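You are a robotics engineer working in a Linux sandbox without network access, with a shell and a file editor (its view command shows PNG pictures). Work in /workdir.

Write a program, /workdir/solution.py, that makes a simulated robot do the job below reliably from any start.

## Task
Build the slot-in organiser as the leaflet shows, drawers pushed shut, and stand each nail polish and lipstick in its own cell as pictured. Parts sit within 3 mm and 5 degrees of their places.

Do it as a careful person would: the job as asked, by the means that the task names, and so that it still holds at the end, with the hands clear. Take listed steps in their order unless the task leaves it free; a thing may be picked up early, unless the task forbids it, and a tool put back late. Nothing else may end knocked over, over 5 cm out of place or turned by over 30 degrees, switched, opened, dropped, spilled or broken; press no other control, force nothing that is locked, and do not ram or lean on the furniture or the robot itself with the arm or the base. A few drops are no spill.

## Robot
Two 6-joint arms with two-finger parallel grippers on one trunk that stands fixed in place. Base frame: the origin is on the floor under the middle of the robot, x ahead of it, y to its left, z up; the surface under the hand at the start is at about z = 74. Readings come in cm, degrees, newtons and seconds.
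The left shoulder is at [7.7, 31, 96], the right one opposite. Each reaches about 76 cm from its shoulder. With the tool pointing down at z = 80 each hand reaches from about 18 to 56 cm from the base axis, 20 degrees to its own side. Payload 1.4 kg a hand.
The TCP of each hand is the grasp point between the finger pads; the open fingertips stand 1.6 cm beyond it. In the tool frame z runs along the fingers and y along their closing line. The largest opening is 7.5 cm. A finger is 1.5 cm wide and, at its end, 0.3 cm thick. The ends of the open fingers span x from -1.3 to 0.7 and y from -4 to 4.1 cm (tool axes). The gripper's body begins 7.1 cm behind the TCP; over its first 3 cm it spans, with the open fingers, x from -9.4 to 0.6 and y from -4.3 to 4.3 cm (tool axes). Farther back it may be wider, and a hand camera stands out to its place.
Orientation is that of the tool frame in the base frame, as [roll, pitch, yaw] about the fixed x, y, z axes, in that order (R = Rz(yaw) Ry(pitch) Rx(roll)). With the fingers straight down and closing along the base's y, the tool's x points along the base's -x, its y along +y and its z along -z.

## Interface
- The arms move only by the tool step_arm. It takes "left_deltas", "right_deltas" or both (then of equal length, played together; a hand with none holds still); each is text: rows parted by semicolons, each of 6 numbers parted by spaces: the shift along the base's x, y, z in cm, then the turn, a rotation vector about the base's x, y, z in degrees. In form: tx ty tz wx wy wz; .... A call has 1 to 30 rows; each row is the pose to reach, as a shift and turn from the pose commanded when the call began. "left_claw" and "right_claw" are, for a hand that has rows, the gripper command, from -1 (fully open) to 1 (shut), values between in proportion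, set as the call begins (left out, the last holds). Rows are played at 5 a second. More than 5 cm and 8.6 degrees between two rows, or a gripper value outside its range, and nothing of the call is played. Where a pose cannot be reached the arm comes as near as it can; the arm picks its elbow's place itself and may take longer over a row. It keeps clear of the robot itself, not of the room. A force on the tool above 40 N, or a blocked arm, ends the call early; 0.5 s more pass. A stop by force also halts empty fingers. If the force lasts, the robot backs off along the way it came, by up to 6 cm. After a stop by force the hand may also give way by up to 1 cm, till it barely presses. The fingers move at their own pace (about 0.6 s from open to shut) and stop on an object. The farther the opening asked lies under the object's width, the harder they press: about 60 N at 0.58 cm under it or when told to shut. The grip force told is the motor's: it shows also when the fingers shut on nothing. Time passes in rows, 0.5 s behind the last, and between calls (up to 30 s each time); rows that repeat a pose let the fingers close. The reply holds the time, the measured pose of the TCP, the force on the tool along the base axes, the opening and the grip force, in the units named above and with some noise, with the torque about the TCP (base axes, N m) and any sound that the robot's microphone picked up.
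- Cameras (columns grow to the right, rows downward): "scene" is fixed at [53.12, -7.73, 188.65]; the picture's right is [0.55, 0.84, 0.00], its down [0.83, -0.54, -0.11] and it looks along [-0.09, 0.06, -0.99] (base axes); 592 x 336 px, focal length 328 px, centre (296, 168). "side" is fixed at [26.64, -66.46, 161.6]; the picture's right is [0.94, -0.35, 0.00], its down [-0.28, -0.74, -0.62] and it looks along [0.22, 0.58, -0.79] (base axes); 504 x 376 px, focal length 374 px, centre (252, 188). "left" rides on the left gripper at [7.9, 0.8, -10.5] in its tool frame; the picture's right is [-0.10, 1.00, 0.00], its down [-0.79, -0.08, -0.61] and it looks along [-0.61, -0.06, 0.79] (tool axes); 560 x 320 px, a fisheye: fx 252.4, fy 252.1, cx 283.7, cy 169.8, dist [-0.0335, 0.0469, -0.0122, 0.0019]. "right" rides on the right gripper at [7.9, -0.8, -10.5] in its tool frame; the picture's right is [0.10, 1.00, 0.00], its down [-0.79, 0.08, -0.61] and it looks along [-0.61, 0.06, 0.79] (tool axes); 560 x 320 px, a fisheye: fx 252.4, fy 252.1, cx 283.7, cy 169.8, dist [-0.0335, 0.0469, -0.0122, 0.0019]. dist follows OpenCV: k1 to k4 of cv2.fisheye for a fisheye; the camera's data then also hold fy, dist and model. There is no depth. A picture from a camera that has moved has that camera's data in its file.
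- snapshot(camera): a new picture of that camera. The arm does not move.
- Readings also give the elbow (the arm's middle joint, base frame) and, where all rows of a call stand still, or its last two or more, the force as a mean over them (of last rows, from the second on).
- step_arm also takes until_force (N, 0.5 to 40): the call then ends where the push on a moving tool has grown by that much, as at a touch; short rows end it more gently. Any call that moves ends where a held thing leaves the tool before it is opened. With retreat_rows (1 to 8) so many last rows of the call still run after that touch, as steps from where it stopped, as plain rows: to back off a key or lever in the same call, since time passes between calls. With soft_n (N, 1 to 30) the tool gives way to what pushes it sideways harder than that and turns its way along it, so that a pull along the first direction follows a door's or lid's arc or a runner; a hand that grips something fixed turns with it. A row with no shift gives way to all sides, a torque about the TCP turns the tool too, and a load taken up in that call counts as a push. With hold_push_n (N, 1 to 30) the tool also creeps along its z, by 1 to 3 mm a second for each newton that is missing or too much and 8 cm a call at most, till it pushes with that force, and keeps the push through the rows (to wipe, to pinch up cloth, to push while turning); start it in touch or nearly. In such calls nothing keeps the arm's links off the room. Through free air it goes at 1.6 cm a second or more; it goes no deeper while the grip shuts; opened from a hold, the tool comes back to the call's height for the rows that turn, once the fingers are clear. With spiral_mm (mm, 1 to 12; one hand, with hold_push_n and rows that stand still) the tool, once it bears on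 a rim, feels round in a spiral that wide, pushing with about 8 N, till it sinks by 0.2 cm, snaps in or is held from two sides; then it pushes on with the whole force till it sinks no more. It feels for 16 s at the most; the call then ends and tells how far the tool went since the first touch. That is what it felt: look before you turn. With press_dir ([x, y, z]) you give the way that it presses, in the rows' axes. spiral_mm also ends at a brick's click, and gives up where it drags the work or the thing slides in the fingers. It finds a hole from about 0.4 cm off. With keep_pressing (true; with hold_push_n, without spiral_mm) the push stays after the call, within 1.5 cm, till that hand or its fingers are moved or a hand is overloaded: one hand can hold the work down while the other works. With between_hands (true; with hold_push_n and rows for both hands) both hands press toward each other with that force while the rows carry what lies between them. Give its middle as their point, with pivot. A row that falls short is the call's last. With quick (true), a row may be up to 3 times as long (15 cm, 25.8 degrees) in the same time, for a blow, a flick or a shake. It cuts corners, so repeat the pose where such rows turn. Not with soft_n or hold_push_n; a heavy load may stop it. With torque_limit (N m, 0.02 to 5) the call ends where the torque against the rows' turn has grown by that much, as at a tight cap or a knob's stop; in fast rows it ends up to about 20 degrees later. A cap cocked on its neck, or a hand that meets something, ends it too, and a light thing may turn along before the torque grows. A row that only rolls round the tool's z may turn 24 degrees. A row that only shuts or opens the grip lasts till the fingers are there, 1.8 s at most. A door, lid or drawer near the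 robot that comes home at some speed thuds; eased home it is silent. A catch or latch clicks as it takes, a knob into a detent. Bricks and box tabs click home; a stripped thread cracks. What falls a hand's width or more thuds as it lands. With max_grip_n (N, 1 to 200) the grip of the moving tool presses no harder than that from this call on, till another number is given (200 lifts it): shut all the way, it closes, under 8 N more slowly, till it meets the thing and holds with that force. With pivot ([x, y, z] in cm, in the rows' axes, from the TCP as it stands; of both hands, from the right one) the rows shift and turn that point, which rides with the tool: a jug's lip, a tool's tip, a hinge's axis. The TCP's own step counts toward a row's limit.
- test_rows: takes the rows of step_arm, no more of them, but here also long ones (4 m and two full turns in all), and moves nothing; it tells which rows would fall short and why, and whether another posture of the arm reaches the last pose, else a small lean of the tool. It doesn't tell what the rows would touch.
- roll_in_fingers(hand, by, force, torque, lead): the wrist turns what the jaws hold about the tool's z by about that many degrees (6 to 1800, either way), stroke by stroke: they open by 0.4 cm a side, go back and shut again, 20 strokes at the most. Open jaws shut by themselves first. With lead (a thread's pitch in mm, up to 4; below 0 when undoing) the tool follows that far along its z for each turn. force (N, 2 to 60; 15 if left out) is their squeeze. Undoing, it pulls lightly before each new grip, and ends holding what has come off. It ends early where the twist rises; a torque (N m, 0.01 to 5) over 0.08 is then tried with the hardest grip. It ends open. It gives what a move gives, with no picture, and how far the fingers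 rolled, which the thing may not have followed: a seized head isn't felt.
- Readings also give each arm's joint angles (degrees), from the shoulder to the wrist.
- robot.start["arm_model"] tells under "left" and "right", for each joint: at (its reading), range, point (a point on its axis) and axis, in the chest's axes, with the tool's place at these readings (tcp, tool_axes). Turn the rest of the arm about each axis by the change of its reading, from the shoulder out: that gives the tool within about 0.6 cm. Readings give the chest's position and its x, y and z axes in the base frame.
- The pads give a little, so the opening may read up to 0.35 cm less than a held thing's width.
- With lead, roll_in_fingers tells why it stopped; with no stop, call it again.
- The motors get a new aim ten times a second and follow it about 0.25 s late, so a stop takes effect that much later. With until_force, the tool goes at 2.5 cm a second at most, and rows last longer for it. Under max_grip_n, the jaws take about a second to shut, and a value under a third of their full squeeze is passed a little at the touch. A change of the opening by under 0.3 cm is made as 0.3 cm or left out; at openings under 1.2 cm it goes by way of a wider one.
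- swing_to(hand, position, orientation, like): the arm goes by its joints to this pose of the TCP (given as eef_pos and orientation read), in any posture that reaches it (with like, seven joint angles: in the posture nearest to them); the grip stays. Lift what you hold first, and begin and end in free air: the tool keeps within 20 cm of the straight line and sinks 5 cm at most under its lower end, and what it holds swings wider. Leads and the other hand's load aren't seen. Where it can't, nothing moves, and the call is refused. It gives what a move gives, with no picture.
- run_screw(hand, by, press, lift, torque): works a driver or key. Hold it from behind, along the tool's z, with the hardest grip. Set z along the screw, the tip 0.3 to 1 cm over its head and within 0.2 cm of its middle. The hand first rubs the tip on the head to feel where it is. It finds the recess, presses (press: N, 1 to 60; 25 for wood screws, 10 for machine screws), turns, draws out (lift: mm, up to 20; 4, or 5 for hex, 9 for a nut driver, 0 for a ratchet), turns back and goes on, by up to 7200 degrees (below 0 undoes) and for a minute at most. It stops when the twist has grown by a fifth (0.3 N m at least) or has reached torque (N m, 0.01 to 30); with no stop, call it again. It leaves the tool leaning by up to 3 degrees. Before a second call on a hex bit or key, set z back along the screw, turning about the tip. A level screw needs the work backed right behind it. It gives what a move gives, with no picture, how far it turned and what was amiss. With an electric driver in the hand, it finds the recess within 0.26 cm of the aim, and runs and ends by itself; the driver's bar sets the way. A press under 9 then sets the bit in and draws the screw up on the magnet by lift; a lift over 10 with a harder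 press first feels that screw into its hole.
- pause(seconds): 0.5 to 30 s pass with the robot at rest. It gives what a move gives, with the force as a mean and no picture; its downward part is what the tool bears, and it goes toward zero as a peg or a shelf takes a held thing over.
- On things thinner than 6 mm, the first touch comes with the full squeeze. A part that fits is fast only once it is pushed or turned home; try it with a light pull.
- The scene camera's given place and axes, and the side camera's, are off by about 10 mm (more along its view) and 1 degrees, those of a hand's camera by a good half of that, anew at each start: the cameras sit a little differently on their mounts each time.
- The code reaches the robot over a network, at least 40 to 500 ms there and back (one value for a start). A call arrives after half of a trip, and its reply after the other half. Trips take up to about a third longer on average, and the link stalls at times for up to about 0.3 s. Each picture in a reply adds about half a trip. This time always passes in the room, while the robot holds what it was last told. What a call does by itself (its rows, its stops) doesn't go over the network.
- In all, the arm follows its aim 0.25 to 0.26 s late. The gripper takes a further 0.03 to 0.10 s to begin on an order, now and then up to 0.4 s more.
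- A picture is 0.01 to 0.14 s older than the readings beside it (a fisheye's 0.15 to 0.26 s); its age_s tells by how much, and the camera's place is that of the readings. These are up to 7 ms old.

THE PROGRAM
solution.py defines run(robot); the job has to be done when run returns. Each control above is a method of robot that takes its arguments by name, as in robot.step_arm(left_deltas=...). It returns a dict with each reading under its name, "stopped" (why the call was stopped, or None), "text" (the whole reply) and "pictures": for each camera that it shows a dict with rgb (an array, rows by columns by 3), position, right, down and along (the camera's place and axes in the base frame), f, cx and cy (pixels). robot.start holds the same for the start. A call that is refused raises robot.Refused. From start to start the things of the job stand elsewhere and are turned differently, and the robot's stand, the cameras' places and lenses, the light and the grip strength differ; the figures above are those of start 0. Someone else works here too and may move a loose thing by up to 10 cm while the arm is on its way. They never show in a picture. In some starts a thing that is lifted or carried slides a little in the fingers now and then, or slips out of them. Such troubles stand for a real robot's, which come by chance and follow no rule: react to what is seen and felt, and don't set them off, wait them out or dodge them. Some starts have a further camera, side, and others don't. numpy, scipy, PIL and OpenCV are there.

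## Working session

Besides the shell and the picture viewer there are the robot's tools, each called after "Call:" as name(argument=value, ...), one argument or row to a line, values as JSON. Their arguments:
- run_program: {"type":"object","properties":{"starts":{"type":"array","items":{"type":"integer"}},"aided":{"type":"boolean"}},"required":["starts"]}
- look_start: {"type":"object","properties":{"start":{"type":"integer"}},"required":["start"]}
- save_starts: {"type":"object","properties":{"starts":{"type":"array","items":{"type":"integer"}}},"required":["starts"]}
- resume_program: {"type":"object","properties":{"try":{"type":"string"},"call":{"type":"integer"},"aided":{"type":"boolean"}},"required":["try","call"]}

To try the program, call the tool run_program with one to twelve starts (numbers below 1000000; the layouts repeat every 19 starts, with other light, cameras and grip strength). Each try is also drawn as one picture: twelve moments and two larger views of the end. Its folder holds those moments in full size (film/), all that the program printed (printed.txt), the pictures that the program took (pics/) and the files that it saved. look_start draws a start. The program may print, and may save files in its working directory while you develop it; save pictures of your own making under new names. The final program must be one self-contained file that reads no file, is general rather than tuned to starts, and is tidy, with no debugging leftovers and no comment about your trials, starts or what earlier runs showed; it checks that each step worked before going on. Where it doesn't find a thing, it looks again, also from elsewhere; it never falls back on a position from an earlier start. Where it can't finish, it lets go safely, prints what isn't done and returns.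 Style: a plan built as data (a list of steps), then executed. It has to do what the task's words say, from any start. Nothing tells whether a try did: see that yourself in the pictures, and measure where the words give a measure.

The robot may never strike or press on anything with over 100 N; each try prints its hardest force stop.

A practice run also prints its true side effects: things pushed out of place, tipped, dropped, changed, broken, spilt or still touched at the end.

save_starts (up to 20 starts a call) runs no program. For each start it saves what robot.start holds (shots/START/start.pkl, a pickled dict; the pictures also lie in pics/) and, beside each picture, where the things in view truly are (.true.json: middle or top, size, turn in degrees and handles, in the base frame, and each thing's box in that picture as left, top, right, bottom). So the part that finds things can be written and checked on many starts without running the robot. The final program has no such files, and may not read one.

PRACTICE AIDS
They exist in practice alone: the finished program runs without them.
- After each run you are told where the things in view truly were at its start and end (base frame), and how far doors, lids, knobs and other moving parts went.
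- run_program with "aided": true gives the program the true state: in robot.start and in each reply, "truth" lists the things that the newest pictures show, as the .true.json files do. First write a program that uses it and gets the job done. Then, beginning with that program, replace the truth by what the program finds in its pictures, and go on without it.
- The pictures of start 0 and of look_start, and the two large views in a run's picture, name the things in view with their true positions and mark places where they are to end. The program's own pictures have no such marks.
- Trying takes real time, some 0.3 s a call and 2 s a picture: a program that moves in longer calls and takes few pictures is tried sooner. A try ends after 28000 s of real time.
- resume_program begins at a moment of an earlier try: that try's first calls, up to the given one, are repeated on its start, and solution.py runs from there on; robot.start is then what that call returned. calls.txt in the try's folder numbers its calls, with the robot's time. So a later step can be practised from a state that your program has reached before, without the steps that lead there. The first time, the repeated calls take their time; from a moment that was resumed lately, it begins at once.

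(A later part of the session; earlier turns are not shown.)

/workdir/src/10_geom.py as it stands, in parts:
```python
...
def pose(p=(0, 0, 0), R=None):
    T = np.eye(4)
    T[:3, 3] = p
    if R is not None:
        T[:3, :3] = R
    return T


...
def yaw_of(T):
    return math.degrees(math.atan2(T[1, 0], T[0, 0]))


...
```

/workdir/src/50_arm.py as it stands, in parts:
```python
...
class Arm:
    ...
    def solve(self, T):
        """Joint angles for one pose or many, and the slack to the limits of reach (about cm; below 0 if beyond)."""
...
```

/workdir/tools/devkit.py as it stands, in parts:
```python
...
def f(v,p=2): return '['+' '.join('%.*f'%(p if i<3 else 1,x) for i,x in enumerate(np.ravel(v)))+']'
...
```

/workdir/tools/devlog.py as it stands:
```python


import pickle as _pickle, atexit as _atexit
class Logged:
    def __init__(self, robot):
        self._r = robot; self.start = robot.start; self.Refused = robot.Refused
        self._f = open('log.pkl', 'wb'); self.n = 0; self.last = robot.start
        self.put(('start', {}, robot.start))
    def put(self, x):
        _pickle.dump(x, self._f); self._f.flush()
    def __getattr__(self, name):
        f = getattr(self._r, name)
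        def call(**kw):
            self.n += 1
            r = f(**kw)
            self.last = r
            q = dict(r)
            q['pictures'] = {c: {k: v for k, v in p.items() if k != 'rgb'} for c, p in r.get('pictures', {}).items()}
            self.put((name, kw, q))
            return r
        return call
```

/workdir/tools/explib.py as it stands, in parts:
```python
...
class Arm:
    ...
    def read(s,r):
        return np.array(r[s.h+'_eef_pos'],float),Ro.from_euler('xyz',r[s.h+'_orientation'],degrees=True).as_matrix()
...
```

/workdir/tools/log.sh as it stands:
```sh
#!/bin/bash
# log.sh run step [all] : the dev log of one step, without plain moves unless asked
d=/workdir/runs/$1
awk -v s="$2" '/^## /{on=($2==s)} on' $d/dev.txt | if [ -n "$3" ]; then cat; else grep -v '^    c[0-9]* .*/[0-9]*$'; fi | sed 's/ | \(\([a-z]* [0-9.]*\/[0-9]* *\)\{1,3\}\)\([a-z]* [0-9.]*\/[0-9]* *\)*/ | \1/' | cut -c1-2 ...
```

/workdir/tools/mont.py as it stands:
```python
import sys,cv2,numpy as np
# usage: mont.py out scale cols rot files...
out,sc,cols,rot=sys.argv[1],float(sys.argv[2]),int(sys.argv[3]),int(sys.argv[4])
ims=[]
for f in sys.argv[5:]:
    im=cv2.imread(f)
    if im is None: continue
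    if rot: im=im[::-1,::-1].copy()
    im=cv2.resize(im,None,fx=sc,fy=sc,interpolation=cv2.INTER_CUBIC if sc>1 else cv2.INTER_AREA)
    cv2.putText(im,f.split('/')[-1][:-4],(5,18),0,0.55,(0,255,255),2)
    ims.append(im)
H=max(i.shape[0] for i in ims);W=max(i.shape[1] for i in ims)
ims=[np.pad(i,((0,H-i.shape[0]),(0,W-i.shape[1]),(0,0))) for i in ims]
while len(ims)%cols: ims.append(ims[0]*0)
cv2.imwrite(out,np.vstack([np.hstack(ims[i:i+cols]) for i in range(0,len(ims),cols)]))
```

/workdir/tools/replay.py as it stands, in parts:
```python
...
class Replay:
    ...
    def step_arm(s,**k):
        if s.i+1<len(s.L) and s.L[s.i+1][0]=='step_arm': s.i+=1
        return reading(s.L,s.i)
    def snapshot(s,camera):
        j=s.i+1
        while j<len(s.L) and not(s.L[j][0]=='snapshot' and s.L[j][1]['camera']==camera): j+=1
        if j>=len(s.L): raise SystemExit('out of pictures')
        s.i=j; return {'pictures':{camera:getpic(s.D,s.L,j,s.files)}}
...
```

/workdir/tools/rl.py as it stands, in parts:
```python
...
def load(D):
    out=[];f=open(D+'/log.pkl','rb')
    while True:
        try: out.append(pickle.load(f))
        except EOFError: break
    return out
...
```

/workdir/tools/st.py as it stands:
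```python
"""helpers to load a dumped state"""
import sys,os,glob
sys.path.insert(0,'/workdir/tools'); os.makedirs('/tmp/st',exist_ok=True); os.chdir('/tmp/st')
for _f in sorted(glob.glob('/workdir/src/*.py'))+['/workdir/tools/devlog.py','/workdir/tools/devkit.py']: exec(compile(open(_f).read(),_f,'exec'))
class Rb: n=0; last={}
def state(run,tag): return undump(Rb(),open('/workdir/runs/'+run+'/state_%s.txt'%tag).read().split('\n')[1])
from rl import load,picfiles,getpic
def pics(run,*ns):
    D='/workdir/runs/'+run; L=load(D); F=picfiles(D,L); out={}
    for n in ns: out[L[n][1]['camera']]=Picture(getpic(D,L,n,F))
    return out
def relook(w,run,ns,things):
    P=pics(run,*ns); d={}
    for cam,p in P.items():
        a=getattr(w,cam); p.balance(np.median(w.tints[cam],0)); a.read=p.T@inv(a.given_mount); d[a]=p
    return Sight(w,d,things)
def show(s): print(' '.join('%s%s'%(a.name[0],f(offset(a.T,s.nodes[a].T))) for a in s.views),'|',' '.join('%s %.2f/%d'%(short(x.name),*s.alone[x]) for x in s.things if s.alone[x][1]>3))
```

Call:
run_program(
  starts=[61,62,63,64],
  aided=true,
)

```text
start 61: the program ran to its end; ended at 2096 s after 1053 calls; force stops 0; side effects: none; picture: runs/036_start61/film.png
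truly, at the start (base frame, cm): organiser base middle [61.0, -3.2, 75.0], turned -118.0 degrees; back panel middle [68.7, 26.5, 77.5], turned -90.0 degrees; side panel middle [64.3, 32.8, 77.5], turned -90.0 degrees; side panel middle [64.3, 20.2, 77.5], turned -90.0 degrees; small drawer middle [42.3, -15.7, 76.2], turned -175.0 degrees; small drawer middle [54.8, -42.1, 76.7], turned -90.0 degrees; top deck middle [67.6, -36.1, 76.2], turned -90.0 degrees; long divider middle [59.9, 26.5, 76.0], turned -90.0 degrees; short divider middle [55.7, 32.5, 76.0], turned -90.0 degrees; short divider middle [55.7, 20.5, 76.0], turned -90.0 degrees; short divider middle [51.5, 26.5, 76.0], turned -90.0 degrees; teal nail polish middle [59.3, -50.9, 78.0], turned -52.0 degrees; yellow nail polish middle [46.2, -27.4, 78.5], turned -90.0 degrees; blue nail polish middle [39.0, -29.3, 78.0], turned -100.0 degrees; green nail polish middle [52.2, -34.1, 78.5], turned -20.0 degrees; red lipstick middle [48.7, 29.8, 78.2], turned 93.0 degrees
truly, at the end (base frame, cm): organiser base middle [43.0, -0.5, 75.0], turned -90.0 degrees; back panel middle [46.8, -0.5, 77.8], turned -89.0 degrees; side panel middle [43.1, 8.4, 77.8], turned 0.0 degrees; side panel middle [43.2, -9.4, 77.8], turned 1.0 degrees; small drawer middle [41.5, -4.9, 77.8], turned -90.0 degrees; small drawer middle [41.5, 3.8, 77.8], turned -90.0 degrees; top deck middle [43.1, -0.5, 81.9], turned -89.0 degrees; long divider middle [43.1, -0.5, 82.7], turned -89.0 degrees; short divider middle [43.1, 3.9, 82.7], turned -179.0 degrees; short divider middle [43.2, -4.9, 82.7], turned 1.0 degrees; short divider middle [43.1, -0.5, 82.7], turned -179.0 degrees; teal nail polish middle [45.2, 6.3, 85.2],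 turned 7.0 degrees; yellow nail polish middle [45.1, 1.4, 85.2], turned -111.0 degrees; blue nail polish middle [34.1, -27.0, 74.7], turned -74.0 degrees; green nail polish middle [45.5, -6.9, 85.2], turned 8.0 degrees; red lipstick middle [41.1, 6.0, 84.9], turned 91.0 degrees
F 18 c574 the yellow polish is not where it was
F 18 c606 the deck is not where it was
F 19 c682 the fingers did not shut on the blue polish
F 19 c703 the fingers did not shut on the blue polish
F 19 c725 the fingers did not shut on the blue polish
F 19 c747 the fingers did not shut on the blue polish
F 19 c769 the fingers did not shut on the blue polish
F 19 c773 the blue polish is not where it was
F 19 c805 the fingers did not shut on the blue polish
GAVE UP 19 the fingers did not shut on the blue polish
F 20 c827 the fingers did not shut on the blue polish
done to 99

start 62: the program ran to its end; ended at 524 s after 222 calls; force stops 1, the hardest at 40 N; side effects: org side1 is still touched; picture: runs/036_start62/film.png
truly, at the start (base frame, cm): organiser base middle [52.6, -8.7, 75.0], turned 80.0 degrees; back panel middle [63.7, 26.5, 77.5], turned -90.0 degrees; side panel middle [59.3, 32.8, 77.5], turned -90.0 degrees; side panel middle [59.3, 20.2, 77.5], turned -90.0 degrees; small drawer middle [49.2, -33.0, 76.7], turned -93.0 degrees; small drawer middle [49.2, -44.5, 76.7], turned 8.0 degrees; top deck middle [61.6, -39.7, 76.2], turned -93.0 degrees; long divider middle [54.9, 26.5, 76.0], turned -90.0 degrees; short divider middle [50.7, 32.5, 76.0], turned -90.0 degrees; short divider middle [50.7, 20.5, 76.0], turned -90.0 degrees; short divider middle [46.5, 26.5, 76.0], turned -90.0 degrees; teal nail polish middle [35.5, -29.2, 78.0],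 turned 152.0 degrees; yellow nail polish middle [40.7, -29.8, 78.5], turned -93.0 degrees; blue nail polish middle [40.0, -48.8, 78.5], turned -153.0 degrees; green nail polish middle [40.4, -35.6, 78.5], turned -93.0 degrees; red lipstick middle [37.9, 31.9, 78.2], turned -134.0 degrees
truly, at the end (base frame, cm): organiser base middle [40.4, 0.3, 75.0], turned -92.0 degrees; back panel middle [44.1, 0.1, 77.8], turned -92.0 degrees; side panel middle [36.1, -16.1, 85.7], turned -109.0 degrees; side panel middle [50.0, 20.4, 77.5], turned -90.0 degrees; small drawer middle [49.2, -33.0, 76.7], turned -93.0 degrees; small drawer middle [49.2, -44.5, 76.7], turned 8.0 degrees; top deck middle [61.6, -39.7, 76.2], turned -93.0 degrees; long divider middle [45.5, 26.7, 76.0], turned -90.0 degrees; short divider middle [41.5, 32.7, 76.0], turned -90.0 degrees; short divider middle [41.4, 20.7, 76.0], turned -90.0 degrees; short divider middle [37.3, 26.7, 76.0], turned -90.0 degrees; teal nail polish middle [35.5, -29.2, 78.0], turned 152.0 degrees; yellow nail polish middle [40.7, -29.8, 78.5], turned -93.0 degrees; blue nail polish middle [40.0, -48.8, 78.5], turned -153.0 degrees; green nail polish middle [40.4, -35.6, 78.5], turned -93.0 degrees; red lipstick middle [28.7, 32.2, 78.2], turned -134.0 degrees
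F 2 c17 the base is just out of reach
F 4 c60 stopped in row 9 (left hand): the force on the tool passed i
F 4 c67 the back panel is just out of reach
F 5 c166 the left side is not where it was
F 5 c171 the left side is not where it was
F 5 c179 something is in the way of the left hand
F 5 c187 something is in the way of the left hand
F 5 c193 something is in the way of the left hand
F 5 c198 the left arm could not go on
F 5 c204 the left arm could not go on
F 5 c209 something is in the way of the left hand
GAVE UP 5 the left side is not where it was

start 63: the program ran to its end; ended at 1268 s after 527 calls; force stops 0; side effects: org drawer2 is still touched; picture: runs/036_start63/film.png
truly, at the start (base frame, cm): organiser base middle [59.4, -4.1, 75.0], turned 103.0 degrees; back panel middle [68.7, 26.5, 77.5], turned -90.0 degrees; side panel middle [64.3, 32.8, 77.5], turned -90.0 degrees; side panel middle [64.3, 20.2, 77.5], turned -90.0 degrees; small drawer middle [43.4, -11.6, 76.2], turned -46.0 degrees; small drawer middle [50.9, -44.7, 76.7], turned -99.0 degrees; top deck middle [64.5, -40.9, 76.2], turned -99.0 degrees; long divider middle [59.9, 26.5, 76.0], turned -90.0 degrees; short divider middle [55.7, 32.5, 76.0], turned -90.0 degrees; short divider middle [55.7, 20.5, 76.0], turned -90.0 degrees; short divider middle [51.5, 26.5, 76.0], turned -90.0 degrees; teal nail polish middle [47.9, -37.1, 78.5], turned -103.0 degrees; yellow nail polish middle [53.8, -32.7, 78.5], turned -177.0 degrees; blue nail polish middle [42.3, -44.0, 78.5], turned -84.0 degrees; green nail polish middle [42.6, -35.5, 78.5], turned 24.0 degrees; red lipstick middle [52.9, 18.7, 78.2], turned 174.0 degrees
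truly, at the end (base frame, cm): organiser base middle [42.1, -0.1, 75.0], turned -91.0 degrees; back panel middle [45.9, -0.1, 77.8], turned -91.0 degrees; side panel middle [42.3, 8.8, 77.8], turned -1.0 degrees; side panel middle [42.2, -9.0, 77.8], turned 0.0 degrees; small drawer middle [48.7, -59.9, 76.2], turned -120.0 degrees; small drawer middle [30.0, 4.2, 77.8], turned -91.0 degrees; top deck middle [42.2, 0.0, 81.9], turned -91.0 degrees; long divider middle [48.4, 25.6, 76.0], turned -90.0 degrees; short divider middle [44.3, 31.7, 76.0], turned -90.0 degrees; short divider middle [44.3, 19.6, 76.0], turned -90.0 degrees; short divider middle [40.0, 25.7, 76.0], turned -90.0 degrees; teal nail polish middle [47.9, -37.1, 78.5], turned -103.0 degrees; yellow nail polish middle [53.8, -32.7, 78.5], turned -177.0 degrees; blue nail polish middle [42.3, -44.0, 78.5], turned -84.0 degrees; green nail polish middle [42.6, -35.5, 78.5], turned 24.0 degrees; red lipstick middle [42.6, 17.2, 77.5], turned 161.0 degrees
F 6 c259 stopped in row 5 (left hand): the held thing left the tool; 
F 8 c346 stopped in row 5 (right hand): the held thing left the tool;
F 8 c394 the first drawer did not slip in
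F 8 c413 the first drawer did not slip in
F 8 c432 the first drawer did not slip in
F 8 c451 the first drawer did not slip in
F 8 c470 the first drawer did not slip in
F 8 c489 the first drawer did not slip in
F 8 c508 the first drawer did not slip in
GAVE UP 8 the first drawer did not slip in

start 64: the program ran to its end; ended at 2943 s after 1265 calls; force stops 0; side effects: none; picture: runs/036_start64/film.png
truly, at the start (base frame, cm): organiser base middle [51.5, -13.1, 75.0], turned -31.0 degrees; back panel middle [68.6, 15.6, 77.5], turned -91.0 degrees; side panel middle [64.4, 22.0, 77.5], turned -91.0 degrees; side panel middle [64.0, 9.4, 77.5], turned -91.0 degrees; small drawer middle [54.0, -42.5, 76.7], turned -92.0 degrees; small drawer middle [53.6, -54.5, 76.7], turned -92.0 degrees; top deck middle [66.6, -48.9, 76.2], turned -92.0 degrees; long divider middle [59.8, 15.8, 76.0], turned -91.0 degrees; short divider middle [55.7, 21.9, 76.0], turned -91.0 degrees; short divider middle [55.4, 9.9, 76.0], turned -91.0 degrees; short divider middle [51.4, 16.1, 76.0], turned -91.0 degrees; teal nail polish middle [44.8, -53.6, 78.5], turned -95.0 degrees; yellow nail polish middle [42.5, -29.5, 78.0], turned 44.0 degrees; blue nail polish middle [39.9, -45.4, 78.0], turned -90.0 degrees; green nail polish middle [45.3, -45.4, 78.5], turned -92.0 degrees; red lipstick middle [52.4, 25.6, 78.2], turned 171.0 degrees
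truly, at the end (base frame, cm): organiser base middle [47.0, -12.2, 75.0], turned -137.0 degrees; back panel middle [49.6, -14.9, 77.8], turned -137.0 degrees; side panel middle [53.6, -6.2, 77.8], turned -47.0 degrees; side panel middle [40.6, -18.3, 77.8], turned -47.0 degrees; small drawer middle [49.2, -8.0, 77.8], turned -137.0 degrees; small drawer middle [42.8, -14.0, 77.8], turned -137.0 degrees; top deck middle [47.0, -12.2, 81.9], turned -137.0 degrees; long divider middle [47.0, -12.2, 82.7], turned -137.0 degrees; short divider middle [50.2, -9.2, 82.7], turned 133.0 degrees; short divider middle [43.8, -15.2, 82.7], turned 133.0 degrees; short divider middle [47.1, -12.2, 82.7], turned 134.0 degrees; teal nail polish middle [47.4, -50.0, 78.5], turned -93.0 degrees; yellow nail polish middle [41.7, -28.9, 75.6], turned 84.0 degrees; blue nail polish middle [47.1, -15.0, 85.2], turned -170.0 degrees; green nail polish middle [43.9, -18.3, 85.2], turned -98.0 degrees; red lipstick middle [50.4, -6.4, 84.9], turned -70.0 degrees
F 6 c248 the right side did not slip in
F 6 c278 the right side did not go home
F 6 c301 the right side did not go home
F 8 c372 the first drawer is not where it was
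F 16 c595 stopped in row 3 (left hand): the held thing left the tool; 
F 17 c675 the teal polish is nowhere to be seen
GAVE UP 17 the teal polish is nowhere to be seen
F 18 c724 the teal polish is nowhere to be seen
F 18 c812 the yellow polish is nowhere to be seen
F 18 c816 the yellow polish lies out of reach
F 18 c816 the yellow polish lies out of reach
F 18 c816 the yellow polish lies out of reach
F 18 c816 the yellow polish lies out of reach
GAVE UP 18 the yellow polish lies out of reach
F 19 c816 the yellow polish lies out of reach
F 19 c843 something is in the way of the right hand
F 19 c846 the blue polish is not where it was
done to 99
```

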